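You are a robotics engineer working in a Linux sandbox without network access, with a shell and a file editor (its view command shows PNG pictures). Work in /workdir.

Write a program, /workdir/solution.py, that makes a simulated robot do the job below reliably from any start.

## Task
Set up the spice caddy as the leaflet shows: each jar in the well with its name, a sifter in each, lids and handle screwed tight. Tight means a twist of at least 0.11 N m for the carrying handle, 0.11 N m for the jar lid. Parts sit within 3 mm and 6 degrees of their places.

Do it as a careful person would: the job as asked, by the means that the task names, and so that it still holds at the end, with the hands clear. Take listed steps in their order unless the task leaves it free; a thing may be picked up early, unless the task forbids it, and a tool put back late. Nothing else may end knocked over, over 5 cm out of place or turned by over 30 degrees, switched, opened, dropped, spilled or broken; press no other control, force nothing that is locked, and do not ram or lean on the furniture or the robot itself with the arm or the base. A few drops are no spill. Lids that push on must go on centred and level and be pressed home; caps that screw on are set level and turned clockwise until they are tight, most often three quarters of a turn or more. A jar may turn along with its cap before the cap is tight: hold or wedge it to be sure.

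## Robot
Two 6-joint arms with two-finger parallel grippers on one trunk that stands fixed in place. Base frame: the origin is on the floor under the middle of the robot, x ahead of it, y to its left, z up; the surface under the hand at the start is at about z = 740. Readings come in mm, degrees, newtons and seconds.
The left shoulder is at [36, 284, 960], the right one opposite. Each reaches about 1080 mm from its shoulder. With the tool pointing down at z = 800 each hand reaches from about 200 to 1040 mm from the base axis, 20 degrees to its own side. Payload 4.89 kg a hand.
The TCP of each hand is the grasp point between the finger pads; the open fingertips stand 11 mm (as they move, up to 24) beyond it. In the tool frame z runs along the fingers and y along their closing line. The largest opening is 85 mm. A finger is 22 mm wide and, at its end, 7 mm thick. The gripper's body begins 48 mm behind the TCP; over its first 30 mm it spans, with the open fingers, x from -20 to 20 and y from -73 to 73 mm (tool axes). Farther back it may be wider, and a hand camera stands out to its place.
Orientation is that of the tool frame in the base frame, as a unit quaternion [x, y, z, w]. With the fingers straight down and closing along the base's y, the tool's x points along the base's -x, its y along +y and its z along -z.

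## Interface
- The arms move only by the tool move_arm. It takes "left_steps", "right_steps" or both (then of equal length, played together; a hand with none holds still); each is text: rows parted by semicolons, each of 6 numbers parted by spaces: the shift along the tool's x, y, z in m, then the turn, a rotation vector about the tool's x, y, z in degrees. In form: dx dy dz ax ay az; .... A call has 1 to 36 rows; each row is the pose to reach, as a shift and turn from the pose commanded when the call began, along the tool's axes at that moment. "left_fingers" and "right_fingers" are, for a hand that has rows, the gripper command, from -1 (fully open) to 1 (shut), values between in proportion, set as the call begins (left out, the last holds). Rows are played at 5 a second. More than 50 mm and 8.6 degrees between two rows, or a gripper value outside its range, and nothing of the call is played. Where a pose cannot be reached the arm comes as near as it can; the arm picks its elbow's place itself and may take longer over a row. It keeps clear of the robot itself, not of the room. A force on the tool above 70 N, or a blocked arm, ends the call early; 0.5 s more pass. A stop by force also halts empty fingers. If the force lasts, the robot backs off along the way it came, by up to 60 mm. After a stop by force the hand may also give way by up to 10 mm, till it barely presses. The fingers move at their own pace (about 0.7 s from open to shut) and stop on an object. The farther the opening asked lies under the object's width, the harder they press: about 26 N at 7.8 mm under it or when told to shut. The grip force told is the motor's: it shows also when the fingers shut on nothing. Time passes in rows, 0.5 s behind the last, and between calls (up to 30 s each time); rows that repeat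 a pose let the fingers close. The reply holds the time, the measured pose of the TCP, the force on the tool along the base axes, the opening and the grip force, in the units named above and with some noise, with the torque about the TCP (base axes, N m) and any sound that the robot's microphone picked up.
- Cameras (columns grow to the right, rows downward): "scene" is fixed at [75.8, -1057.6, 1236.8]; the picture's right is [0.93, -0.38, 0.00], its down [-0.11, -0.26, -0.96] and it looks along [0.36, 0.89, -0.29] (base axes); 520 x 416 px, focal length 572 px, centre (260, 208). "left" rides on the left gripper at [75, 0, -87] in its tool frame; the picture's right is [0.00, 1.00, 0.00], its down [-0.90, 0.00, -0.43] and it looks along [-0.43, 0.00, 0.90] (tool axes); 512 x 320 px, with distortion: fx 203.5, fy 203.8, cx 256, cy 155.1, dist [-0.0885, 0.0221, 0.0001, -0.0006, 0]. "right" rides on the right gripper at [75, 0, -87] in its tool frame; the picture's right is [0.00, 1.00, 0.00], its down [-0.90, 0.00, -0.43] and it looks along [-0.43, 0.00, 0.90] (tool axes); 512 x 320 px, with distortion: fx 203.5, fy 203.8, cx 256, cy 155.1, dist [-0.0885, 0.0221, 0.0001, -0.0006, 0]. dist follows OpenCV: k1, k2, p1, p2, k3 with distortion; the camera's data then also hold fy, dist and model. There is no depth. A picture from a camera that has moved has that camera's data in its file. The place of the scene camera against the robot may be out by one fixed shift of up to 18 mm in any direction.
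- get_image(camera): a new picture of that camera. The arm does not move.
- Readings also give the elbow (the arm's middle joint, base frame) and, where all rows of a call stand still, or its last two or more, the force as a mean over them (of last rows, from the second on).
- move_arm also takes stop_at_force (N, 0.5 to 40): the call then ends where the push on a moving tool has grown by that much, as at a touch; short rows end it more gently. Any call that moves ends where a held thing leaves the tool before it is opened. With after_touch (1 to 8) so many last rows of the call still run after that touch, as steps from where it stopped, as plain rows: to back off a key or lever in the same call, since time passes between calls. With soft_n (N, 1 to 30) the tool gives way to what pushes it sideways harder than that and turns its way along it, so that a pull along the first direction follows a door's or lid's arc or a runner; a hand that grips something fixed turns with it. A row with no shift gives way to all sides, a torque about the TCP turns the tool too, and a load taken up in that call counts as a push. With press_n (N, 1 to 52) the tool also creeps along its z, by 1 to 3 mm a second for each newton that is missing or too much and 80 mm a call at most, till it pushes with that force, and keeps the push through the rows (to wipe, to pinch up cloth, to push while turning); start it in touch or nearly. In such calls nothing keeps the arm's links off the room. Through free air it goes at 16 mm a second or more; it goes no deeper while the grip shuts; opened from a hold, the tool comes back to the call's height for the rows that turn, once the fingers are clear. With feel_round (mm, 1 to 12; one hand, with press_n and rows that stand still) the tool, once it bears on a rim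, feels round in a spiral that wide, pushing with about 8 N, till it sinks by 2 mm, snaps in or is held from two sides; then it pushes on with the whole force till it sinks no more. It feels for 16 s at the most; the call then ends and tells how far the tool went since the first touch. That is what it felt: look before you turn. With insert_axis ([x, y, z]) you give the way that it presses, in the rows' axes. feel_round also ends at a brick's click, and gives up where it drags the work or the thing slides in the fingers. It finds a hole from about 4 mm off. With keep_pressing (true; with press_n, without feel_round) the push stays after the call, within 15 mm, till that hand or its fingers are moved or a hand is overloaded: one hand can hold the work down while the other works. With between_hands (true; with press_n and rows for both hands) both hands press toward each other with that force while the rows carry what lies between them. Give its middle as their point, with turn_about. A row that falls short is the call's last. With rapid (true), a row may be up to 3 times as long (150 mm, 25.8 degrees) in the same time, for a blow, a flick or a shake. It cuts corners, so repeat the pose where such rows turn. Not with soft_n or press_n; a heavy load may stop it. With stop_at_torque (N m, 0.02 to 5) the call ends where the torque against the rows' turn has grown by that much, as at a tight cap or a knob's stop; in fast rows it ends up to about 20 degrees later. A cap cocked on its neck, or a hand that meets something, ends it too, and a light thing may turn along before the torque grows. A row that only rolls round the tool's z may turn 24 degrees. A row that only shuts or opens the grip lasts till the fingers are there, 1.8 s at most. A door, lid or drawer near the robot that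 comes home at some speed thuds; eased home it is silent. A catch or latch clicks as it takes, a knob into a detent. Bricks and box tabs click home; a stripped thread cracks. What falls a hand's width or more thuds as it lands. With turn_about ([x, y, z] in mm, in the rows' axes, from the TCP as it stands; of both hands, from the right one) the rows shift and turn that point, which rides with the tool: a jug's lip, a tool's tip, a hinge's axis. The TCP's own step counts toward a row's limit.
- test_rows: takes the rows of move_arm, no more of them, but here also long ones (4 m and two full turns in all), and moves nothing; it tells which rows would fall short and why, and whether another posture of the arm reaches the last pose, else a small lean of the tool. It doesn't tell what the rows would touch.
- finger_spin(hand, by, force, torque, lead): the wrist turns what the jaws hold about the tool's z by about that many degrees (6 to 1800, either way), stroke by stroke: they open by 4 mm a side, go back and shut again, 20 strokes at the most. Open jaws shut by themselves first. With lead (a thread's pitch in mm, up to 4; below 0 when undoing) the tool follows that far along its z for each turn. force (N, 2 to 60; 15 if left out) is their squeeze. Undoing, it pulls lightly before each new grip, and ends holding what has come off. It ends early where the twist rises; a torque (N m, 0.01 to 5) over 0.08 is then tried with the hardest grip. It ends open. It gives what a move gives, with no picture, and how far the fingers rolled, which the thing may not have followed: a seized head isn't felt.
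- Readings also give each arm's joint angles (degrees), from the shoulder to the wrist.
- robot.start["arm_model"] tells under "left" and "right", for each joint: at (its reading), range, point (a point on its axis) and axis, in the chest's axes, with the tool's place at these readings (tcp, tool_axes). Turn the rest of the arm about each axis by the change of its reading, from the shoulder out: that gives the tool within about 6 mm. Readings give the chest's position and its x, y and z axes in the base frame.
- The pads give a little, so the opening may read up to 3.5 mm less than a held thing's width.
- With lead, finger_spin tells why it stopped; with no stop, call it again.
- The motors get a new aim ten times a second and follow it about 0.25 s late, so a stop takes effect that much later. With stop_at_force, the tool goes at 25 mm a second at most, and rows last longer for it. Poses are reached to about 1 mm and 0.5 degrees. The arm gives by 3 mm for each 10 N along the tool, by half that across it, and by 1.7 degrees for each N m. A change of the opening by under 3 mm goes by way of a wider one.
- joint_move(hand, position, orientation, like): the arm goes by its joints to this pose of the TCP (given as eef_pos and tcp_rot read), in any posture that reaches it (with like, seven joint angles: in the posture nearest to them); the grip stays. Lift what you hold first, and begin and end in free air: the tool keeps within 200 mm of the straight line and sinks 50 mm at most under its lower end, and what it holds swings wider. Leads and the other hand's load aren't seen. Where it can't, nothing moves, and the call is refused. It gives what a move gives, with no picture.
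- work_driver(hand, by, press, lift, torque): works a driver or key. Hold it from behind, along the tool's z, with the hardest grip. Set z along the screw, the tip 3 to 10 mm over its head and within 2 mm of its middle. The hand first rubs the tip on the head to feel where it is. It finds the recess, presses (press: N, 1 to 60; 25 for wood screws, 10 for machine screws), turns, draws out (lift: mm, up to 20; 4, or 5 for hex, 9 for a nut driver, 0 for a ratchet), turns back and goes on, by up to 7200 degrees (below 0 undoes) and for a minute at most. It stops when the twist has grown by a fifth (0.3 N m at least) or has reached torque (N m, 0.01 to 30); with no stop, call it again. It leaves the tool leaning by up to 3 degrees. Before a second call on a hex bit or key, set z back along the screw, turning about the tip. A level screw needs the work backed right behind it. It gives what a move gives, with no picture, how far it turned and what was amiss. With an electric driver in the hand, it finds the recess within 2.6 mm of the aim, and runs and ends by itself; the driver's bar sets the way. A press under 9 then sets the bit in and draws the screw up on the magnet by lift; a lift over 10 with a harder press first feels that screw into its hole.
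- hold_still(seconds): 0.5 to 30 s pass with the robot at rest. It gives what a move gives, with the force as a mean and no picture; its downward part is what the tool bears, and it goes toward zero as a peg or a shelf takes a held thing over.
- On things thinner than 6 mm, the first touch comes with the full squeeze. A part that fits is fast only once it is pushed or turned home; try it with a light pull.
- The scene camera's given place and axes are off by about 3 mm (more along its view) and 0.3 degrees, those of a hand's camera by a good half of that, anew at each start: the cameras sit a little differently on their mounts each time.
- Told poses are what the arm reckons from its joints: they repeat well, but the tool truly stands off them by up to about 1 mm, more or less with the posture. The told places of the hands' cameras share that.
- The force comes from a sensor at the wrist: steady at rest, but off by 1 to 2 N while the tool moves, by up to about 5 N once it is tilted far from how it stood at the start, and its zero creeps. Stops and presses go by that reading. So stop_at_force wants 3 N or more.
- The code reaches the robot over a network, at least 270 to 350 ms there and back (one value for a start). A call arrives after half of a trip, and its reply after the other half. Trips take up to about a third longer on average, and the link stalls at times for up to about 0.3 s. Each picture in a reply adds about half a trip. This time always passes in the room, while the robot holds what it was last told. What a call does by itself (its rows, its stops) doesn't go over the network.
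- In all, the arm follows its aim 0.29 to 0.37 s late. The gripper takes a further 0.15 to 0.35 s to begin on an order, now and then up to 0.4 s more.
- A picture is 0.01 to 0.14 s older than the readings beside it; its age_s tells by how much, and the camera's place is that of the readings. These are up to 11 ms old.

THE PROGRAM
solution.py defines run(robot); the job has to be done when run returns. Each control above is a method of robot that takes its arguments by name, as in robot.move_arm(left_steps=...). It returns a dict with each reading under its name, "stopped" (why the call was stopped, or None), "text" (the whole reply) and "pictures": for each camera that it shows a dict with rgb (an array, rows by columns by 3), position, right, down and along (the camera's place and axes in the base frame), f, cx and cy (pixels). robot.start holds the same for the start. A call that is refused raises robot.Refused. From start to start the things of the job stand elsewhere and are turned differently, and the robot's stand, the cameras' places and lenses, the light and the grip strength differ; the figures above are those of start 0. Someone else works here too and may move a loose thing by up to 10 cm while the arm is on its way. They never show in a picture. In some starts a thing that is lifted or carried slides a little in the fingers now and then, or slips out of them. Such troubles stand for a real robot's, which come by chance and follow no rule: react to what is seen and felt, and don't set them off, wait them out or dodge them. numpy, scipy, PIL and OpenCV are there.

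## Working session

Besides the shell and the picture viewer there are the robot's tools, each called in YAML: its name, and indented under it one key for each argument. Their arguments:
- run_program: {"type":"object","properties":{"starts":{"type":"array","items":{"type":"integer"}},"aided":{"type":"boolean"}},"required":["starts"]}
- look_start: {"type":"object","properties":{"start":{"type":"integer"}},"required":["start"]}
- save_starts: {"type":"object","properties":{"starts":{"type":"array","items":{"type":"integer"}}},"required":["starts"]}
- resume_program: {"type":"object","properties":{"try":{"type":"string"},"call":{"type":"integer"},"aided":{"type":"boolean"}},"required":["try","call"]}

Start 0 reads:
clock: 0.0
left_eef_pos: [572.9, 193.7, 1082.3]
left_tcp_rot: [-0.001, 1.0, 0.0, 0.0]
left_wrist_force: [0.0, 0.0, 0.0]
left_wrist_torque: [0.0, 0.0, 0.0]
left_grip_width: 85.2
left_grasp_force: 0.0
left_joint angles: [10.0, 7.7, 0.0, 90.6, 98.3, 90.0, 10.1]
left_elbow: [115.0, 403.0, 1381.0]
right_eef_pos: [607.8, -300.8, 1092.5]
right_tcp_rot: [0.0, 1.0, 0.0, -0.001]
right_wrist_force: [0.0, 0.0, 0.0]
right_wrist_torque: [0.0, 0.0, 0.0]
right_grip_width: 85.2
right_grasp_force: 0.0
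right_joint angles: [-1.6, 7.5, 0.0, 89.4, 96.8, 90.0, -1.5]
right_elbow: [116.1, -415.1, 1380.8]
chest position: [0.2, -0.1, 960.0]
chest axes: [[1.0, 0.0004, 0.0], [-0.0004, 1.0, 0.0], [0.0, 0.0, 1.0]]
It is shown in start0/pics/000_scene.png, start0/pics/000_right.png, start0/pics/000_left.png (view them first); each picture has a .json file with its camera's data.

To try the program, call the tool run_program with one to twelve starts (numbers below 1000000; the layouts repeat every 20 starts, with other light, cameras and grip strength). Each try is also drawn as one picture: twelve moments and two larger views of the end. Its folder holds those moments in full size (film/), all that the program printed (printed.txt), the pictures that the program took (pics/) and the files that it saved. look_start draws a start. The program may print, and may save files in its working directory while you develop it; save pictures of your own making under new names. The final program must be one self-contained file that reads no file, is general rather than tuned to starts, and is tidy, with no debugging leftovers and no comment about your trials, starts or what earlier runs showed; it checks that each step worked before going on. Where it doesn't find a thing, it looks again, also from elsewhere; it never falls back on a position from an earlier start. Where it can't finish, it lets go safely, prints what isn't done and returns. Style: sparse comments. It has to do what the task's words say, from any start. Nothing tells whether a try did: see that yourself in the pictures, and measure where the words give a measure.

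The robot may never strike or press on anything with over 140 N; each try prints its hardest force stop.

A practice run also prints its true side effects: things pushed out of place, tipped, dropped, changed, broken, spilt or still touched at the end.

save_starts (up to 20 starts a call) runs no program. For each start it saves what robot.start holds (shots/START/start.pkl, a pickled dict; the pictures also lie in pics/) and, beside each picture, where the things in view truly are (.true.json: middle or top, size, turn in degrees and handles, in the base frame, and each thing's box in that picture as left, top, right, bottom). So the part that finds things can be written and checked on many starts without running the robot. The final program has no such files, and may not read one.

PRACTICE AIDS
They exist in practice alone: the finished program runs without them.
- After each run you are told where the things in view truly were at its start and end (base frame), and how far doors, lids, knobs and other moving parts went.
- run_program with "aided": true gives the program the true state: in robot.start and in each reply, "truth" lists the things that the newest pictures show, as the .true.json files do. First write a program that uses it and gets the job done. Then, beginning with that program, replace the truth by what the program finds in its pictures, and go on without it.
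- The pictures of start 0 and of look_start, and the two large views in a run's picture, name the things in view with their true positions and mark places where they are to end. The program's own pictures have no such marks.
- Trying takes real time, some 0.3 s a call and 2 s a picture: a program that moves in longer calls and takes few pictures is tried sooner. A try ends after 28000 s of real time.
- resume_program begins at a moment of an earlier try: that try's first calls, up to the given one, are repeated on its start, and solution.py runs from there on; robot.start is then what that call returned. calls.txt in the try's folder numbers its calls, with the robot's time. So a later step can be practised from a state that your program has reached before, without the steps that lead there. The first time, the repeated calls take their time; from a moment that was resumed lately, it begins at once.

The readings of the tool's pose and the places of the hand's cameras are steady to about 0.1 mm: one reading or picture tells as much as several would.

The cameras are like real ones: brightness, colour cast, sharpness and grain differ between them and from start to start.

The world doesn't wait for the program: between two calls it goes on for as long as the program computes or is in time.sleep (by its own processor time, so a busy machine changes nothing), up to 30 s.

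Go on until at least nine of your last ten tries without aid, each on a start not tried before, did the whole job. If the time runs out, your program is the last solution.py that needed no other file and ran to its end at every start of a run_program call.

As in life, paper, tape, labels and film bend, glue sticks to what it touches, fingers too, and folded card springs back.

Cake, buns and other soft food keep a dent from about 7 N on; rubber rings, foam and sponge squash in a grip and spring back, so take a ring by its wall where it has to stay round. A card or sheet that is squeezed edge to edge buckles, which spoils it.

```bash
cd /workdir; ls -laR . | head -50; cat start0/pics/*.json; nproc; free -g
```

```text
.:
total 16
drwxr-xr-x  4 agent agent 4096 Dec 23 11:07 .
drwxr-xr-x 22 root  root  4096 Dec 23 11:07 ..
drwxr-xr-x  2 agent agent 4096 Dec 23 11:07 pics
drwxr-xr-x  3 agent agent 4096 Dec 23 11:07 start0

./pics:
total 8
drwxr-xr-x 2 agent agent 4096 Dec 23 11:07 .
drwxr-xr-x 4 agent agent 4096 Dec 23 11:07 ..

./start0:
total 12
drwxr-xr-x 3 agent agent 4096 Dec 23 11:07 .
drwxr-xr-x 4 agent agent 4096 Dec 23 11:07 ..
drwxr-xr-x 2 agent agent 4096 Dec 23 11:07 pics

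./start0/pics:
total 868
drwxr-xr-x 2 agent agent   4096 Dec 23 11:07 .
drwxr-xr-x 3 agent agent   4096 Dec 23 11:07 ..
-rw-r--r-- 1 agent agent    272 Jan  1  1970 000_left.json
-rw-r--r-- 1 agent agent 250658 Jan  1  1970 000_left.png
-rw-r--r-- 1 agent agent    274 Jan  1  1970 000_right.json
-rw-r--r-- 1 agent agent 241013 Jan  1  1970 000_right.png
-rw-r--r-- 1 agent agent    196 Jan  1  1970 000_scene.json
-rw-r--r-- 1 agent agent 370169 Jan  1  1970 000_scene.png
{"position": [497.9, 194.4, 1170.4], "right": [-0.0025, 1.0, 0.0008], "down": [0.9035, 0.0019, 0.4287], "along": [0.4287, 0.0018, -0.9035], "f": 203.5, "cx": 256.0, "cy": 155.1, "fy": 203.8, "dist": [-0.0885, 0.0221, 0.0001, -0.0006, 0], "model": "radial", "age_s": 0.051}{"position": [533.7, -300.7, 1179.9], "right": [-0.0003, 1.0, 0.0012], "down": [0.9036, -0.0002, 0.4282], "along": [0.4282, 0.0012, -0.9036], "f": 203.5, "cx": 256.0, "cy": 155.1, "fy": 203.8, "dist": [-0.0885, 0.0221, 0.0001, -0.0006, 0], "model": "radial", "age_s": 0.047}{"position": [75.8, -1057.6, 1236.8], "right": [0.9258, -0.3781, 0.0], "down": [-0.1078, -0.264, -0.9585], "along": [0.3624, 0.8873, -0.2852], "f": 571.5, "cx": 260.0, "cy": 208.0, "age_s": 0.041}2
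               total        used        free      shared  buff/cache   available
Mem:               3           0           3           0           0           3
Swap:              0           0           0
```

View /workdir/start0/pics/000_scene.png

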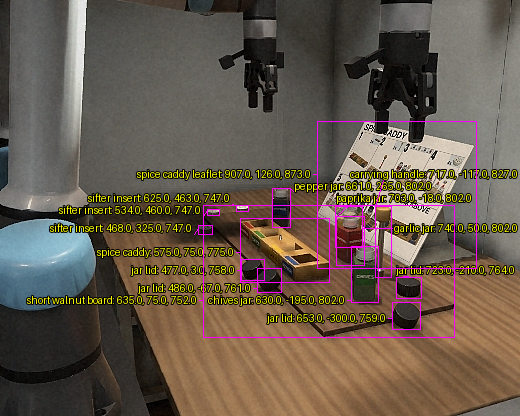

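View /workdir/start0/pics/000_right.png

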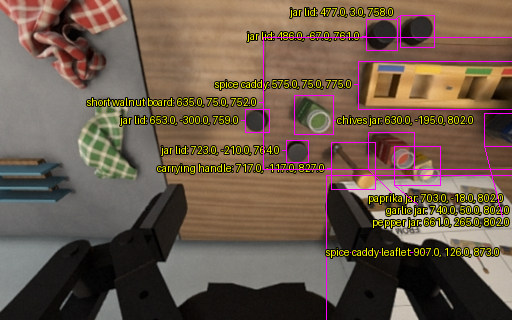

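View /workdir/start0/pics/000_left.png

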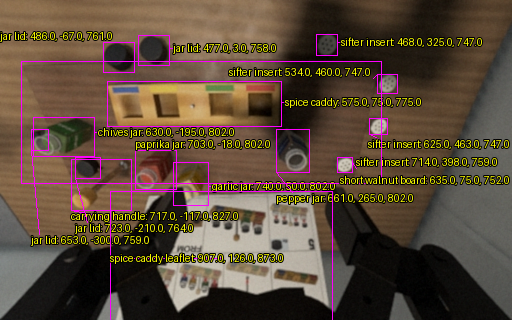

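save_starts:
  starts: [0,1,2,3,4,5,6,7,8,9]

```text
shots/0: start.pkl, pics/000_scene.true.json, pics/000_right.true.json, pics/000_left.true.json
shots/1: start.pkl, pics/000_scene.true.json, pics/000_right.true.json, pics/000_left.true.json
shots/2: start.pkl, pics/000_scene.true.json, pics/000_right.true.json, pics/000_left.true.json
shots/3: start.pkl, pics/000_scene.true.json, pics/000_right.true.json, pics/000_left.true.json
shots/4: start.pkl, pics/000_scene.true.json, pics/000_right.true.json, pics/000_left.true.json
shots/5: start.pkl, pics/000_scene.true.json, pics/000_right.true.json, pics/000_left.true.json
shots/6: start.pkl, pics/000_scene.true.json, pics/000_right.true.json, pics/000_left.true.json
shots/7: start.pkl, pics/000_scene.true.json, pics/000_right.true.json, pics/000_left.true.json
shots/8: start.pkl, pics/000_scene.true.json, pics/000_right.true.json, pics/000_left.true.json
shots/9: start.pkl, pics/000_scene.true.json, pics/000_right.true.json, pics/000_left.true.json
```

```bash
cd /workdir; ls -R shots | head -40; ls pics | head; cat shots/0/pics/*left*.true.json; python3 -c "import cv2,scipy,numpy;print(cv2.__version__,scipy.__version__,numpy.__version__)"; python3 --version; pip list 2>/dev/null
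```

```text
shots:
0
1
2
3
4
5
6
7
8
9

shots/0:
pics
start.pkl

shots/0/pics:
000_left.json
000_left.png
000_left.true.json
000_right.json
000_right.png
000_right.true.json
000_scene.json
000_scene.png
000_scene.true.json

shots/1:
pics
start.pkl

shots/1/pics:
000_left.json
000_left.png
000_left.true.json
000_right.json
000_right.png
000_right.true.json
000_scene.json
000_scene.png
{"time_s": 0.0, "things": [{"name": "spice caddy", "centre": [575.0, 75.0, 775.0], "size": [324.0, 80.0, 47.0], "yaw": -90.0, "tilt": 0, "foot_top_z": [752.0, 799.0], "box": [107, 81, 281, 126]}, {"name": "paprika jar", "centre": [703.0, -18.0, 802.0], "size": [44.0, 44.0, 100.0], "yaw": -177.0, "tilt": 0, "foot_top_z": [752.0, 852.0], "box": [135, 150, 176, 189]}, {"name": "sifter insert", "centre": [534.0, 460.0, 747.0], "size": [35.0, 35.0, 14.0], "yaw": -118.0, "tilt": 0, "foot_top_z": [740.0, 754.0], "box": [377, 74, 397, 93]}, {"name": "chives jar", "centre": [630.0, -195.0, 802.0], "size": [44.0, 44.0, 100.0], "yaw": 62.0, "tilt": 0, "foot_top_z": [752.0, 852.0], "box": [33, 117, 94, 156]}, {"name": "sifter insert", "centre": [625.0, 463.0, 747.0], "size": [35.0, 35.0, 14.0], "yaw": 75.0, "tilt": 0, "foot_top_z": [740.0, 754.0], "box": [369, 118, 387, 134]}, {"name": "garlic jar", "centre": [740.0, 50.0, 802.0], "size": [44.0, 44.0, 100.0], "yaw": 24.0, "tilt": 0, "foot_top_z": [752.0, 852.0], "box": [173, 162, 208, 205]}, {"name": "sifter insert", "centre": [468.0, 325.0, 747.0], "size": [35.0, 35.0, 14.0], "yaw": 82.0, "tilt": 0, "foot_top_z": [740.0, 754.0], "box": [316, 34, 337, 55]}, {"name": "pepper jar", "centre": [661.0, 265.0, 802.0], "size": [44.0, 44.0, 100.0], "yaw": 59.0, "tilt": 0, "foot_top_z": [752.0, 852.0], "box": [276, 129, 309, 172]}, {"name": "sifter insert", "centre":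 [714.0, 398.0, 759.0], "size": [35.0, 35.0, 14.0], "yaw": -11.0, "tilt": 0, "foot_top_z": [752.0, 766.0], "box": [337, 157, 352, 172]}, {"name": "carrying handle", "centre": [717.0, -117.0, 827.0], "size": [32.0, 32.0, 150.0], "yaw": -3.0, "tilt": 0, "foot_top_z": [752.0, 902.0], "box": [71, 159, 131, 210]}, {"name": "jar lid", "centre": [477.0, 3.0, 758.0], "size": [44.0, 44.0, 24.0], "yaw": -168.0, "tilt": 19, "foot_top_z": [739.0, 778.0], "box": [138, 35, 169, 65]}, {"name": "jar lid", "centre": [723.0, -210.0, 764.0], "size": [44.0, 44.0, 24.0], "yaw": -110.0, "tilt": 0, "foot_top_z": [752.0, 776.0], "box": [75, 157, 100, 178]}, {"name": "jar lid", "centre": [653.0, -300.0, 759.0], "size": [44.0, 44.0, 24.0], "yaw": 31.0, "tilt": 21, "foot_top_z": [737.0, 781.0], "box": [31, 129, 48, 150]}, {"name": "jar lid", "centre": [486.0, -67.0, 761.0], "size": [44.0, 44.0, 24.0], "yaw": -16.0, "tilt": 29, "foot_top_z": [737.0, 784.0], "box": [103, 42, 134, 72]}, {"name": "short walnut board", "centre": [635.0, 75.0, 752.0], "size": [720.0, 280.0, 24.0], "yaw": -90.0, "tilt": 0, "foot_top_z": [740.0, 764.0], "box": [21, 61, 381, 183]}, {"name": "spice caddy leaflet", "centre": [907.0, 126.0, 873.0], "size": [420.0, 193.0, 265.0], "yaw": -88.0, "tilt": 0, "foot_top_z": [740.0, 1005.0], "box": [110, 191, 332, 326]}]}4.12.0 1.16.1 2.3.5
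Python 3.13.15
```

save_starts:
  starts: [10,11,12,13,14,15,16,17,18,19]

```text
shots/10: start.pkl, pics/000_scene.true.json, pics/000_right.true.json, pics/000_left.true.json
shots/11: start.pkl, pics/000_scene.true.json, pics/000_right.true.json, pics/000_left.true.json
shots/12: start.pkl, pics/000_scene.true.json, pics/000_right.true.json, pics/000_left.true.json
shots/13: start.pkl, pics/000_scene.true.json, pics/000_right.true.json, pics/000_left.true.json
shots/14: start.pkl, pics/000_scene.true.json, pics/000_right.true.json, pics/000_left.true.json
shots/15: start.pkl, pics/000_scene.true.json, pics/000_right.true.json, pics/000_left.true.json
shots/16: start.pkl, pics/000_scene.true.json, pics/000_right.true.json, pics/000_left.true.json
shots/17: start.pkl, pics/000_scene.true.json, pics/000_right.true.json, pics/000_left.true.json
shots/18: start.pkl, pics/000_scene.true.json, pics/000_right.true.json, pics/000_left.true.json
shots/19: start.pkl, pics/000_scene.true.json, pics/000_right.true.json, pics/000_left.true.json
```

```bash
cd /workdir; cat > /tmp/ls.py <<'E'
import json,glob,pickle
for s in range(20):
    seen={}
    for f in sorted(glob.glob(f'shots/{s}/pics/*.true.json')):
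        for t in json.load(open(f))['things']:
            k=(t['name'],tuple(t['centre']))
            seen.setdefault(k,[t,''])[1]+=f.split('_')[-1][0]
    d=pickle.load(open(f'shots/{s}/start.pkl','rb'))
    print('==',s,d['left_eef_pos'],d['right_eef_pos'],d['chest position'],d['pictures']['scene']['position'])
    for k in sorted(seen):
        t,c=seen[k]
        print('  ',t['name'],t['centre'],t['size'],t['yaw'],t['tilt'],t['foot_top_z'],c,{a:b for a,b in t.items() if a not in('name','centre','size','yaw','tilt','foot_top_z','box')} or '')
E
python3 /tmp/ls.py > /tmp/ls.txt; head -75 /tmp/ls.txt; grep -E '==|caddy |board' /tmp/ls.txt | tail -n +17; python3 -c "
import pickle
d=pickle.load(open('shots/0/start.pkl','rb'))
for k,v in d.items():
    if k!='pictures': print(k,v)
"
```

```text
== 0 [572.9, 193.7, 1082.3] [607.8, -300.8, 1092.5] [0.2, -0.1, 960.0] [   75.8 -1057.6  1236.8]
   carrying handle [717.0, -117.0, 827.0] [32.0, 32.0, 150.0] -3.0 0 [752.0, 902.0] lrs 
   chives jar [630.0, -195.0, 802.0] [44.0, 44.0, 100.0] 62.0 0 [752.0, 852.0] lrs 
   garlic jar [740.0, 50.0, 802.0] [44.0, 44.0, 100.0] 24.0 0 [752.0, 852.0] lrs 
   jar lid [477.0, 3.0, 758.0] [44.0, 44.0, 24.0] -168.0 19 [739.0, 778.0] lrs 
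   jar lid [486.0, -67.0, 761.0] [44.0, 44.0, 24.0] -16.0 29 [737.0, 784.0] lrs 
   jar lid [653.0, -300.0, 759.0] [44.0, 44.0, 24.0] 31.0 21 [737.0, 781.0] lrs 
   jar lid [723.0, -210.0, 764.0] [44.0, 44.0, 24.0] -110.0 0 [752.0, 776.0] lrs 
   paprika jar [703.0, -18.0, 802.0] [44.0, 44.0, 100.0] -177.0 0 [752.0, 852.0] lrs 
   pepper jar [661.0, 265.0, 802.0] [44.0, 44.0, 100.0] 59.0 0 [752.0, 852.0] lrs 
   short walnut board [635.0, 75.0, 752.0] [720.0, 280.0, 24.0] -90.0 0 [740.0, 764.0] lrs 
   sifter insert [468.0, 325.0, 747.0] [35.0, 35.0, 14.0] 82.0 0 [740.0, 754.0] lrs 
   sifter insert [534.0, 460.0, 747.0] [35.0, 35.0, 14.0] -118.0 0 [740.0, 754.0] lrs 
   sifter insert [625.0, 463.0, 747.0] [35.0, 35.0, 14.0] 75.0 0 [740.0, 754.0] lrs 
   sifter insert [714.0, 398.0, 759.0] [35.0, 35.0, 14.0] -11.0 0 [752.0, 766.0] lrs 
   spice caddy [575.0, 75.0, 775.0] [324.0, 80.0, 47.0] -90.0 0 [752.0, 799.0] lrs 
   spice caddy leaflet [907.0, 126.0, 873.0] [420.0, 193.0, 265.0] -88.0 0 [740.0, 1005.0] lrs 
== 1 [656.3, 268.2, 1048.2] [518.4, -212.8, 1101.3] [-0.0, 0.1, 960.0] [ 187.4 -643.2 1274.6]
   carrying handle [880.0, -191.0, 815.0] [32.0, 32.0, 150.0] -66.0 0 [740.0, 890.0] lrs 
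   chives jar [635.0, -131.0, 802.0] [44.0, 44.0, 100.0] -127.0 0 [752.0, 852.0] lrs 
   garlic jar [598.0, 287.0, 802.0] [44.0, 44.0, 100.0] 18.0 0 [752.0, 852.0] lrs 
   jar lid [559.0, -197.0, 764.0] [44.0, 44.0, 24.0] 178.0 0 [752.0, 776.0] lrs 
   jar lid [587.0, -308.0, 752.0] [44.0, 44.0, 24.0] 135.0 0 [740.0, 764.0] lrs 
   jar lid [697.0, -298.0, 760.0] [44.0, 44.0, 24.0] -147.0 23 [737.0, 783.0] lrs 
   jar lid [809.0, -94.0, 764.0] [44.0, 44.0, 24.0] -97.0 0 [752.0, 776.0] lrs 
   paprika jar [657.0, 367.0, 802.0] [44.0, 44.0, 100.0] -167.0 0 [752.0, 852.0] lrs 
   pepper jar [475.0, 44.0, 762.0] [44.0, 44.0, 100.0] 168.0 90 [740.0, 784.0] lrs 
   short walnut board [685.0, 75.0, 752.0] [720.0, 280.0, 24.0] -90.0 0 [740.0, 764.0] lrs 
   sifter insert [614.0, 475.0, 747.0] [35.0, 35.0, 14.0] 50.0 0 [740.0, 754.0] lrs 
   sifter insert [703.0, 427.0, 759.0] [35.0, 35.0, 14.0] -101.0 0 [752.0, 766.0] lrs 
   sifter insert [770.0, 382.0, 759.0] [35.0, 35.0, 14.0] -50.0 0 [752.0, 766.0] lrs 
   sifter insert [790.0, 142.0, 759.0] [35.0, 35.0, 14.0] 33.0 0 [752.0, 766.0] lrs 
   spice caddy [625.0, 75.0, 775.0] [324.0, 80.0, 47.0] -90.0 0 [752.0, 799.0] lrs 
   spice caddy leaflet [962.0, 71.0, 873.0] [420.0, 193.0, 265.0] -90.0 0 [740.0, 1005.0] lrs 
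== 2 [579.5, 182.1, 1113.1] [505.8, -242.6, 1085.3] [-0.1, 0.1, 960.2] [ 389.2 -841.9 1093.8]
   carrying handle [764.0, -5.0, 827.0] [32.0, 32.0, 150.0] 109.0 0 [752.0, 902.0] lrs 
   chives jar [792.0, -184.0, 802.0] [44.0, 44.0, 100.0] 164.0 0 [752.0, 852.0] lrs 
   garlic jar [805.0, 171.0, 802.0] [44.0, 44.0, 100.0] 1.0 0 [752.0, 852.0] lrs 
   jar lid [510.0, -259.0, 752.0] [44.0, 44.0, 24.0] -130.0 0 [740.0, 764.0] lrs 
   jar lid [618.0, -299.0, 764.0] [44.0, 44.0, 24.0] 26.0 0 [752.0, 776.0] lrs 
   jar lid [673.0, -366.0, 752.0] [44.0, 44.0, 24.0] -2.0 0 [740.0, 764.0] lrs 
   jar lid [846.0, -255.0, 758.0] [44.0, 44.0, 24.0] 23.0 17 [738.0, 778.0] lrs 
   paprika jar [780.0, 245.0, 802.0] [44.0, 44.0, 100.0] 50.0 0 [752.0, 852.0] lrs 
   pepper jar [745.0, 70.0, 802.0] [44.0, 44.0, 100.0] -90.0 0 [752.0, 852.0] lrs 
   short walnut board [685.0, 25.0, 752.0] [720.0, 280.0, 24.0] -90.0 0 [740.0, 764.0] lrs 
   sifter insert [530.0, 340.0, 750.0] [35.0, 35.0, 14.0] 159.0 13 [738.0, 761.0] lrs 
   sifter insert [608.0, 290.0, 759.0] [35.0, 35.0, 14.0] 91.0 0 [752.0, 766.0] lrs 
   sifter insert [626.0, 406.0, 747.0] [35.0, 35.0, 14.0] -161.0 0 [740.0, 754.0] lrs 
   sifter insert [756.0, 383.0, 759.0] [35.0, 35.0, 14.0] -165.0 0 [752.0, 766.0] lrs 
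   spice caddy [516.0, 30.0, 771.0] [324.0, 80.0, 47.0] 19.0 3 [739.0, 803.0] lrs 
== 3 [655.7, 208.9, 1074.8] [557.3, -416.8, 1049.0] [-0.2, -0.2, 960.0] [ 129.3 -782.2 1190. ]
   carrying handle [515.0, -164.0, 815.0] [32.0, 32.0, 150.0] -64.0 0 [740.0, 890.0] lrs 
   chives jar [806.0, -146.0, 802.0] [44.0, 44.0, 100.0] -105.0 0 [752.0, 852.0] lrs 
   garlic jar [579.0, 117.0, 802.0] [44.0, 44.0, 100.0] 75.0 0 [752.0, 852.0] lrs 
   jar lid [513.0, -255.0, 752.0] [44.0, 44.0, 24.0] -35.0 0 [740.0, 764.0] lrs 
   jar lid [525.0, -335.0, 758.0] [44.0, 44.0, 24.0] -105.0 18 [738.0, 778.0] lrs 
   jar lid [668.0, -410.0, 752.0] [44.0, 44.0, 24.0] 27.0 0 [740.0, 764.0] lrs 
   jar lid [705.0, -177.0, 764.0] [44.0, 44.0, 24.0] -166.0 0 [752.0, 776.0] lrs 
   paprika jar [771.0, 183.0, 802.0] [44.0, 44.0, 100.0] -9.0 0 [752.0, 852.0] lrs 
   pepper jar [625.0, -144.0, 802.0] [44.0, 44.0, 100.0] -127.0 0 [752.0, 852.0] lrs 
   short walnut board [685.0, -25.0, 752.0] [720.0, 280.0, 24.0] -90.0 0 [740.0, 764.0] lrs 
   sifter insert [511.0, 122.0, 747.0] [35.0, 35.0, 14.0] 160.0 0 [740.0, 754.0] lrs 
   sifter insert [581.0, 297.0, 759.0] [35.0, 35.0, 14.0] -179.0 0 [752.0, 766.0] lrs 
   sifter insert [616.0, 357.0, 747.0] [35.0, 35.0, 14.0] -114.0 0 [740.0, 754.0] lrs 
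   sifter insert [750.0, 285.0, 759.0] [35.0, 35.0, 14.0] 26.0 0 [752.0, 766.0] lrs 
   spice caddy [544.0, -36.0, 772.0] [324.0, 80.0, 47.0] 175.0 3 [739.0, 805.0] lrs 
== 4 [549.8, 109.4, 1057.8] [560.5, -408.0, 1101.4] [-0.0, -0.0, 960.0] [ 152.3 -766.7 1196.3]
   carrying handle [761.0, -351.0, 827.0] [32.0, 32.0, 150.0] -118.0 0 [752.0, 902.0] lrs 
   chives jar [849.0, -389.0, 802.0] [44.0, 44.0, 100.0] 45.0 0 [752.0, 852.0] lrs 
   garlic jar [780.0, 99.0, 802.0] [44.0, 44.0, 100.0] -91.0 0 [752.0, 852.0] lrs 
   jar lid [546.0, -231.0, 752.0] [44.0, 44.0, 24.0] 19.0 0 [740.0, 764.0] lrs 
   jar lid [610.0, -321.0, 764.0] [44.0, 44.0, 24.0] 103.0 0 [752.0, 776.0] lrs 
   jar lid [678.0, -419.0, 752.0] [44.0, 44.0, 24.0] -110.0 0 [740.0, 764.0] lrs 
   jar lid [748.0, -275.0, 764.0] [44.0, 44.0, 24.0] 32.0 0 [752.0, 776.0] lrs 
   paprika jar [821.0, -46.0, 802.0] [44.0, 44.0, 100.0] 95.0 0 [752.0, 852.0] lrs 
   spice caddy [597.0, -18.0, 773.0] [324.0, 80.0, 47.0] -123.0 3 [744.0, 802.0] lrs 
== 5 [581.6, 177.5, 1104.2] [570.8, -298.3, 1076.2] [0.1, -0.1, 960.0] [ -82.6 -676.5 1219.8]
   short walnut board [635.0, 75.0, 752.0] [720.0, 280.0, 24.0] -90.0 0 [740.0, 764.0] lrs 
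   spice caddy [575.0, 75.0, 775.0] [324.0, 80.0, 47.0] -90.0 0 [752.0, 799.0] lrs 
   spice caddy leaflet [906.0, 141.0, 873.0] [420.0, 193.0, 265.0] -93.0 0 [740.0, 1005.0] lrs 
== 6 [549.9, 108.4, 1113.3] [510.4, -339.1, 1058.2] [-0.0, -0.0, 960.1] [ -163.7 -1384.8  1532.7]
   short walnut board [685.0, -25.0, 752.0] [720.0, 280.0, 24.0] -90.0 0 [740.0, 764.0] lrs 
   spice caddy [523.0, 73.0, 771.0] [324.0, 80.0, 47.0] -18.0 3 [739.0, 803.0] lrs 
== 7 [589.9, 306.8, 1065.3] [635.1, -164.1, 1021.6] [-0.1, 0.1, 960.0] [-124.3 -867.8 1368.1]
   short walnut board [685.0, 75.0, 752.0] [720.0, 280.0, 24.0] -90.0 0 [740.0, 764.0] lrs 
   spice caddy [540.0, 51.0, 772.0] [324.0, 80.0, 47.0] -146.0 3 [739.0, 805.0] lrs 
   spice caddy leaflet [961.0, 28.0, 873.0] [420.0, 193.0, 265.0] -90.0 0 [740.0, 1005.0] lrs 
== 8 [554.0, 85.6, 1047.1] [495.2, -356.5, 1038.1] [0.1, 0.2, 960.0] [-199.9 -899.9 1347.5]
   short walnut board [735.0, -25.0, 752.0] [720.0, 280.0, 24.0] -90.0 0 [740.0, 764.0] lrs 
   spice caddy [675.0, -25.0, 775.0] [324.0, 80.0, 47.0] -90.0 0 [752.0, 799.0] lrs 
== 9 [522.0, 204.2, 1097.3] [552.2, -338.7, 1051.2] [0.1, 0.1, 960.1] [ 149.3 -720.9 1238.2]
   short walnut board [635.0, -25.0, 752.0] [720.0, 280.0, 24.0] -90.0 0 [740.0, 764.0] lrs 
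   spice caddy [599.0, -29.0, 775.0] [324.0, 80.0, 47.0] 93.0 0 [752.0, 799.0] lrs 
== 10 [541.9, 144.0, 1062.9] [517.0, -292.3, 1118.3] [0.1, 0.0, 959.9] [ 334.3 -897.3 1203.5]
   short walnut board [685.0, -25.0, 752.0] [720.0, 280.0, 24.0] -90.0 0 [740.0, 764.0] lrs 
   spice caddy [625.0, -25.0, 775.0] [324.0, 80.0, 47.0] -90.0 0 [752.0, 799.0] lrs 
== 11 [525.4, 307.9, 1067.4] [660.1, -275.9, 1024.7] [0.2, -0.0, 960.0] [ 418.6 -783.3 1172.7]
   short walnut board [685.0, 75.0, 752.0] [720.0, 280.0, 24.0] -90.0 0 [740.0, 764.0] lrs 
   spice caddy [625.0, 75.0, 775.0] [324.0, 80.0, 47.0] -90.0 0 [752.0, 799.0] lrs 
== 12 [606.0, 189.3, 1094.3] [534.4, -168.9, 1069.3] [0.1, -0.1, 960.0] [ -221.7 -1275.6  1386.7]
   short walnut board [685.0, 125.0, 752.0] [720.0, 280.0, 24.0] -90.0 0 [740.0, 764.0] lrs 
   spice caddy [521.0, 104.0, 771.0] [324.0, 80.0, 47.0] -138.0 3 [739.0, 803.0] lrs 
   spice caddy leaflet [949.0, 142.0, 873.0] [420.0, 193.0, 265.0] -93.0 0 [740.0, 1005.0] lrs 
== 13 [640.2, 469.6, 1066.3] [551.5, -99.8, 1027.8] [-0.0, 0.2, 960.0] [  44.8 -631.5 1128.2]
   short walnut board [635.0, 107.0, 752.0] [720.0, 280.0, 24.0] -89.0 0 [740.0, 764.0] lrs 
   spice caddy [486.0, 94.0, 772.0] [324.0, 80.0, 47.0] 48.0 4 [739.0, 805.0] lrs 
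== 14 [605.4, 243.7, 1080.0] [517.1, -217.3, 1055.9] [0.1, 0.1, 960.0] [  -4.  -683.8 1123.5]
   short walnut board [635.0, 25.0, 752.0] [720.0, 280.0, 24.0] -90.0 0 [740.0, 764.0] lrs 
   spice caddy [489.0, 66.0, 772.0] [324.0, 80.0, 47.0] -156.0 3 [739.0, 805.0] lrs 
   spice caddy leaflet [901.0, 46.0, 873.0] [420.0, 193.0, 265.0] -91.0 0 [740.0, 1005.0] lrs 
== 15 [534.7, 167.5, 1106.1] [570.5, -212.4, 1049.3] [-0.0, 0.0, 959.8] [  199.6 -1061.6  1395.7]
   short walnut board [735.0, 25.0, 752.0] [720.0, 280.0, 24.0] -90.0 0 [740.0, 764.0] lrs 
   spice caddy [602.0, 46.0, 773.0] [324.0, 80.0, 47.0] -117.0 4 [742.0, 804.0] lrs 
== 16 [591.7, 247.5, 1103.9] [513.2, -224.9, 1047.9] [-0.3, -0.1, 959.9] [   32.7 -1061.8  1436.1]
   short walnut board [635.0, -25.0, 752.0] [720.0, 280.0, 24.0] -90.0 0 [740.0, 764.0] lrs 
   spice caddy [475.0, 30.0, 771.0] [324.0, 80.0, 47.0] 176.0 3 [739.0, 803.0] lrs 
== 17 [652.7, 388.2, 1067.8] [545.3, -129.1, 1111.9] [0.1, 0.0, 959.8] [  64.9 -494.9 1235.9]
   short walnut board [685.0, 125.0, 752.0] [720.0, 280.0, 24.0] -90.0 0 [740.0, 764.0] lrs 
   spice caddy [552.0, 147.0, 775.0] [324.0, 80.0, 47.0] -96.0 0 [752.0, 799.0] lrs 
== 18 [526.6, 411.3, 1099.3] [553.7, -87.4, 1079.9] [0.2, -0.1, 960.1] [   2.  -433.  1131.2]
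   short walnut board [735.0, 125.0, 752.0] [720.0, 280.0, 24.0] -90.0 0 [740.0, 764.0] lrs 
   spice caddy [675.0, 125.0, 775.0] [324.0, 80.0, 47.0] -90.0 0 [752.0, 799.0] lrs 
== 19 [551.0, 102.1, 1097.4] [617.9, -470.2, 1100.9] [-0.0, 0.0, 959.9] [ 159.4 -754.2 1310. ]
   short walnut board [685.0, -25.0, 752.0] [720.0, 280.0, 24.0] -90.0 0 [740.0, 764.0] lrs 
   spice caddy [545.0, -32.0, 773.0] [324.0, 80.0, 47.0] 144.0 2 [744.0, 801.0] lrs 
stopped None
text clock: 0.0
left_eef_pos: [572.9, 193.7, 1082.3]
left_tcp_rot: [-0.001, 1.0, 0.0, 0.0]
left_wrist_force: [0.0, 0.0, 0.0]
left_wrist_torque: [0.0, 0.0, 0.0]
left_grip_width: 85.2
left_grasp_force: 0.0
left_joint angles: [10.0, 7.7, 0.0, 90.6, 98.3, 90.0, 10.1]
left_elbow: [115.0, 403.0, 1381.0]
right_eef_pos: [607.8, -300.8, 1092.5]
right_tcp_rot: [0.0, 1.0, 0.0, -0.001]
right_wrist_force: [0.0, 0.0, 0.0]
right_wrist_torque: [0.0, 0.0, 0.0]
right_grip_width: 85.2
right_grasp_force: 0.0
right_joint angles: [-1.6, 7.5, 0.0, 89.4, 96.8, 90.0, -1.5]
right_elbow: [116.1, -415.1, 1380.8]
chest position: [0.2, -0.1, 960.0]
chest axes: [[1.0, 0.0004, 0.0], [-0.0004, 1.0, 0.0], [0.0, 0.0, 1.0]]
clock 0.0
left_eef_pos [572.9, 193.7, 1082.3]
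left_tcp_rot [-0.001, 1.0, 0.0, 0.0]
left_wrist_force [0.0, 0.0, 0.0]
left_wrist_torque [0.0, 0.0, 0.0]
left_grip_width 85.2
left_grasp_force 0.0
left_joint angles [10.0, 7.7, 0.0, 90.6, 98.3, 90.0, 10.1]
left_elbow [115.0, 403.0, 1381.0]
right_eef_pos [607.8, -300.8, 1092.5]
right_tcp_rot [0.0, 1.0, 0.0, -0.001]
right_wrist_force [0.0, 0.0, 0.0]
right_wrist_torque [0.0, 0.0, 0.0]
right_grip_width 85.2
right_grasp_force 0.0
right_joint angles [-1.6, 7.5, 0.0, 89.4, 96.8, 90.0, -1.5]
right_elbow [116.1, -415.1, 1380.8]
chest position [0.2, -0.1, 960.0]
chest axes [[1.0, 0.0004, 0.0], [-0.0004, 1.0, 0.0], [0.0, 0.0, 1.0]]
arm_model {'left': {'at': [10.0, 7.68, 0.0, 90.64, 98.29, 89.98, 10.07], 'range': [[-170.0, 170.0], [-95.0, 112.0], [0.0, 0.0], [2.0, 164.0], [-66.0, 273.0], [-170.0, 170.0], [-175.0, 175.0]], 'point': [[60.0, 420.0, 0.0], [36.0, 284.1, 0.0], [36.0, 284.1, 0.0], [114.7, 403.2, 421.2], [496.7, 335.9, 364.5], [474.6, 210.8, 364.5], [573.1, 193.4, 264.5]], 'axis': [[0.0, 0.0, -1.0], [0.1737, 0.9848, 0.0], [0.0, 0.0, 0.0], [0.1737, 0.9848, 0.0], [-0.1737, -0.9848, 0.0], [0.9848, -0.1737, -0.0004], [0.0004, 0.0003, 1.0]], 'slides': [False, False, False, False, False, False, False], 'tcp': [573.0, 193.4, 122.4], 'tool_axes': [[-1.0, -0.0011, 0.0004], [-0.0011, 1.0, -0.0003], [-0.0004, -0.0003, -1.0]]}, 'right': {'at': [-1.61, 7.48, 0.0, 89.38, 96.8, 89.99, -1.54], 'range': [[-170.0, 170.0], [-95.0, 112.0], [0.0, 0.0], [2.0, 164.0], [-66.0, 273.0], [-170.0, 170.0], [-175.0, 175.0]], 'point': [[60.0, -420.0, 0.0], [63.9, -282.1, 0.0], [63.9, -282.1, 0.0], [115.5, -414.6, 421.4], [504.6, -425.5, 374.6], [508.1, -298.5, 374.6], [608.0, -301.3, 274.5]], 'axis': [[0.0, 0.0, 1.0], [0.0281, 0.9996, 0.0], [0.0, 0.0, 0.0], [0.0281, 0.9996, 0.0], [-0.0281, -0.9996, 0.0],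 [-0.9996, 0.0281, 0.0011], [-0.0011, 0.0002, -1.0]], 'slides': [False, False, False, False, False, False, False], 'tcp': [607.8, -301.3, 132.4], 'tool_axes': [[-1.0, 0.0012, 0.0011], [0.0012, 1.0, 0.0002], [-0.0011, 0.0002, -1.0]]}}
```

```bash
cd /workdir; cat > /tmp/plot.py <<'E'
import json,glob,pickle,cv2,numpy as np
ims=[]
col={'paprika jar':(0,0,220),'chives jar':(0,160,0),'garlic jar':(0,200,230),'pepper jar':(200,60,0),'jar lid':(0,0,0),'sifter insert':(180,120,180),'carrying handle':(0,120,255),'spice caddy':(60,160,200),'short walnut board':(60,80,110)}
for s in range(20):
    seen={}
    for f in sorted(glob.glob(f'shots/{s}/pics/*.true.json')):
        for t in json.load(open(f))['things']:
            seen[(t['name'],tuple(t['centre']))]=t
    im=np.full((300,440,3),255,np.uint8)
    P=lambda x,y:(int(220-(y-50)*0.36),int(300-(x-280)*0.36))
    cnt={}
    for k,t in seen.items():
        cnt[t['name']]=cnt.get(t['name'],0)+1
        c=t['centre'];a=np.radians(t['yaw']);sx,sy=t['size'][:2]
        cc=col.get(t['name'],(150,150,150))
        if t['name'] in('jar lid','sifter insert','carrying handle'):
            cv2.circle(im,P(*c[:2]),int(sx*.18),cc,-1)
        else:
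            pts=[P(c[0]+u*sx/2*np.cos(a)-v*sy/2*np.sin(a),c[1]+u*sx/2*np.sin(a)+v*sy/2*np.cos(a)) for u,v in((1,1),(1,-1),(-1,-1),(-1,1))]
            cv2.polylines(im,[np.array(pts)],True,cc,2)
        if t['tilt']>1:
            cv2.putText(im,str(t['tilt']),P(c[0]-10,c[1]-25),0,.4,(0,0,255),1)
            if t['tilt']>35 or ('lid' not in t['name'] and 'sifter' not in t['name'] and 'caddy' not in t['name']): print(s,t)
    print(s,{k:v for k,v in cnt.items() if k not in col or (k in('jar lid','sifter insert') and v!=4)},[k for k in col if k not in cnt])
    cv2.putText(im,str(s),(5,20),0,.7,(0,0,0),2);cv2.rectangle(im,(0,0),(439,299),(0,0,0),1)
    ims.append(im)
cv2.imwrite('/tmp/lay.png',np.vstack([np.hstack(ims[i*4:i*4+4]) for i in range(5)]))
E
python3 /tmp/plot.py
```

```text
0 {'spice caddy leaflet': 1} []
1 {'name': 'pepper jar', 'centre': [475.0, 44.0, 762.0], 'size': [44.0, 44.0, 100.0], 'yaw': 168.0, 'tilt': 90, 'foot_top_z': [740.0, 784.0], 'box': [167, 244, 222, 280]}
1 {'spice caddy leaflet': 1} []
2 {} []
3 {} []
4 {} []
5 {'name': 'sifter insert', 'centre': [485.0, 110.0, 753.0], 'size': [35.0, 35.0, 14.0], 'yaw': -59.0, 'tilt': 36, 'foot_top_z': [733.0, 773.0], 'box': [122, 246, 140, 263]}
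5 {'name': 'chives jar', 'centre': [394.0, -229.0, 762.0], 'size': [44.0, 44.0, 100.0], 'yaw': -103.0, 'tilt': 90, 'foot_top_z': [740.0, 784.0], 'box': [191, 309, 263, 365]}
5 {'name': 'sifter insert', 'centre': [485.0, 231.0, 753.0], 'size': [35.0, 35.0, 14.0], 'yaw': -95.0, 'tilt': 37, 'foot_top_z': [736.0, 771.0], 'box': [87, 230, 103, 246]}
5 {'name': 'carrying handle', 'centre': [740.0, -362.0, 753.0], 'size': [32.0, 32.0, 150.0], 'yaw': 177.0, 'tilt': 87, 'foot_top_z': [728.0, 778.0], 'box': [374, 265, 458, 302]}
5 {'spice caddy leaflet': 1} []
6 {'name': 'sifter insert', 'centre': [566.0, 344.0, 753.0], 'size': [35.0, 35.0, 14.0], 'yaw': -152.0, 'tilt': 39, 'foot_top_z': [733.0, 774.0], 'box': [188, 202, 198, 208]}
6 {} []
7 {'name': 'paprika jar', 'centre': [922.0, -220.0, 762.0], 'size': [44.0, 44.0, 100.0], 'yaw': -163.0, 'tilt': 90, 'foot_top_z': [740.0, 784.0], 'box': [388, 243, 419, 276]}
7 {'name': 'garlic jar', 'centre': [636.0, 500.0, 762.0], 'size': [44.0, 44.0, 100.0], 'yaw': -90.0, 'tilt': 90, 'foot_top_z': [740.0, 784.0], 'box': [119, 194, 149, 218]}
7 {'name': 'sifter insert', 'centre': [536.0, 307.0, 754.0], 'size': [35.0, 35.0, 14.0], 'yaw': 96.0, 'tilt': 42, 'foot_top_z': [735.0, 772.0], 'box': [132, 232, 145, 246]}
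7 {'spice caddy leaflet': 1} []
8 {'name': 'garlic jar', 'centre': [507.0, 252.0, 762.0], 'size': [44.0, 44.0, 100.0], 'yaw': -80.0, 'tilt': 90, 'foot_top_z': [740.0, 784.0], 'box': [94, 220, 135, 250]}
8 {'name': 'carrying handle', 'centre': [511.0, -139.0, 753.0], 'size': [32.0, 32.0, 150.0], 'yaw': 94.0, 'tilt': 87, 'foot_top_z': [729.0, 778.0], 'box': [194, 276, 251, 313]}
8 {} []
9 {'name': 'sifter insert', 'centre': [485.0, 321.0, 753.0], 'size': [35.0, 35.0, 14.0], 'yaw': 119.0, 'tilt': 36, 'foot_top_z': [733.0, 773.0], 'box': [116, 190, 130, 204]}
9 {'name': 'garlic jar', 'centre': [624.0, 411.0, 762.0], 'size': [44.0, 44.0, 100.0], 'yaw': -118.0, 'tilt': 90, 'foot_top_z': [740.0, 784.0], 'box': [152, 155, 173, 184]}
9 {'name': 'sifter insert', 'centre': [484.0, 121.0, 754.0], 'size': [35.0, 35.0, 14.0], 'yaw': -118.0, 'tilt': 45, 'foot_top_z': [732.0, 776.0], 'box': [152, 223, 169, 241]}
9 {} []
10 {'name': 'paprika jar', 'centre': [470.0, 117.0, 762.0], 'size': [44.0, 44.0, 100.0], 'yaw': -9.0, 'tilt': 90, 'foot_top_z': [740.0, 784.0], 'box': [134, 202, 182, 226]}
10 {'name': 'chives jar', 'centre': [466.0, 48.0, 762.0], 'size': [44.0, 44.0, 100.0], 'yaw': -49.0, 'tilt': 90, 'foot_top_z': [740.0, 784.0], 'box': [137, 213, 188, 247]}
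10 {'name': 'sifter insert', 'centre': [535.0, 218.0, 753.0], 'size': [35.0, 35.0, 14.0], 'yaw': -118.0, 'tilt': 37, 'foot_top_z': [733.0, 774.0], 'box': [172, 192, 185, 204]}
10 {'name': 'carrying handle', 'centre': [464.0, -136.0, 753.0], 'size': [32.0, 32.0, 150.0], 'yaw': 84.0, 'tilt': 87, 'foot_top_z': [728.0, 778.0], 'box': [134, 266, 222, 289]}
10 {} []
11 {'name': 'paprika jar', 'centre': [476.0, -187.0, 762.0], 'size': [44.0, 44.0, 100.0], 'yaw': -91.0, 'tilt': 90, 'foot_top_z': [740.0, 784.0], 'box': [119, 305, 194, 356]}
11 {'name': 'carrying handle', 'centre': [910.0, -238.0, 753.0], 'size': [32.0, 32.0, 150.0], 'yaw': 85.0, 'tilt': 87, 'foot_top_z': [728.0, 778.0], 'box': [382, 280, 470, 310]}
11 {} []
12 {'name': 'chives jar', 'centre': [927.0, -173.0, 762.0], 'size': [44.0, 44.0, 100.0], 'yaw': 161.0, 'tilt': 90, 'foot_top_z': [740.0, 784.0], 'box': [361, 244, 398, 266]}
12 {'name': 'sifter insert', 'centre': [763.0, 494.0, 754.0], 'size': [35.0, 35.0, 14.0], 'yaw': -48.0, 'tilt': 41, 'foot_top_z': [732.0, 775.0], 'box': [212, 206, 221, 212]}
12 {'spice caddy leaflet': 1} []
13 {'name': 'sifter insert', 'centre': [483.0, 394.0, 754.0], 'size': [35.0, 35.0, 14.0], 'yaw': 52.0, 'tilt': 41, 'foot_top_z': [732.0, 776.0], 'box': [154, 220, 166, 233]}
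13 {} []
14 {'spice caddy leaflet': 1} []
15 {'name': 'sifter insert', 'centre': [744.0, 395.0, 753.0], 'size': [35.0, 35.0, 14.0], 'yaw': 66.0, 'tilt': 36, 'foot_top_z': [734.0, 772.0], 'box': [229, 169, 241, 176]}
15 {} []
16 {'name': 'sifter insert', 'centre': [499.0, 344.0, 754.0], 'size': [35.0, 35.0, 14.0], 'yaw': -132.0, 'tilt': 40, 'foot_top_z': [732.0, 775.0], 'box': [175, 191, 187, 200]}
16 {} []
17 {} []
18 {'name': 'garlic jar', 'centre': [502.0, 402.0, 762.0], 'size': [44.0, 44.0, 100.0], 'yaw': 176.0, 'tilt': 90, 'foot_top_z': [740.0, 784.0], 'box': [49, 244, 87, 283]}
18 {} []
19 {'name': 'pepper jar', 'centre': [699.0, 437.0, 762.0], 'size': [44.0, 44.0, 100.0], 'yaw': -158.0, 'tilt': 90, 'foot_top_z': [740.0, 784.0], 'box': [155, 131, 192, 156]}
19 {} []
```

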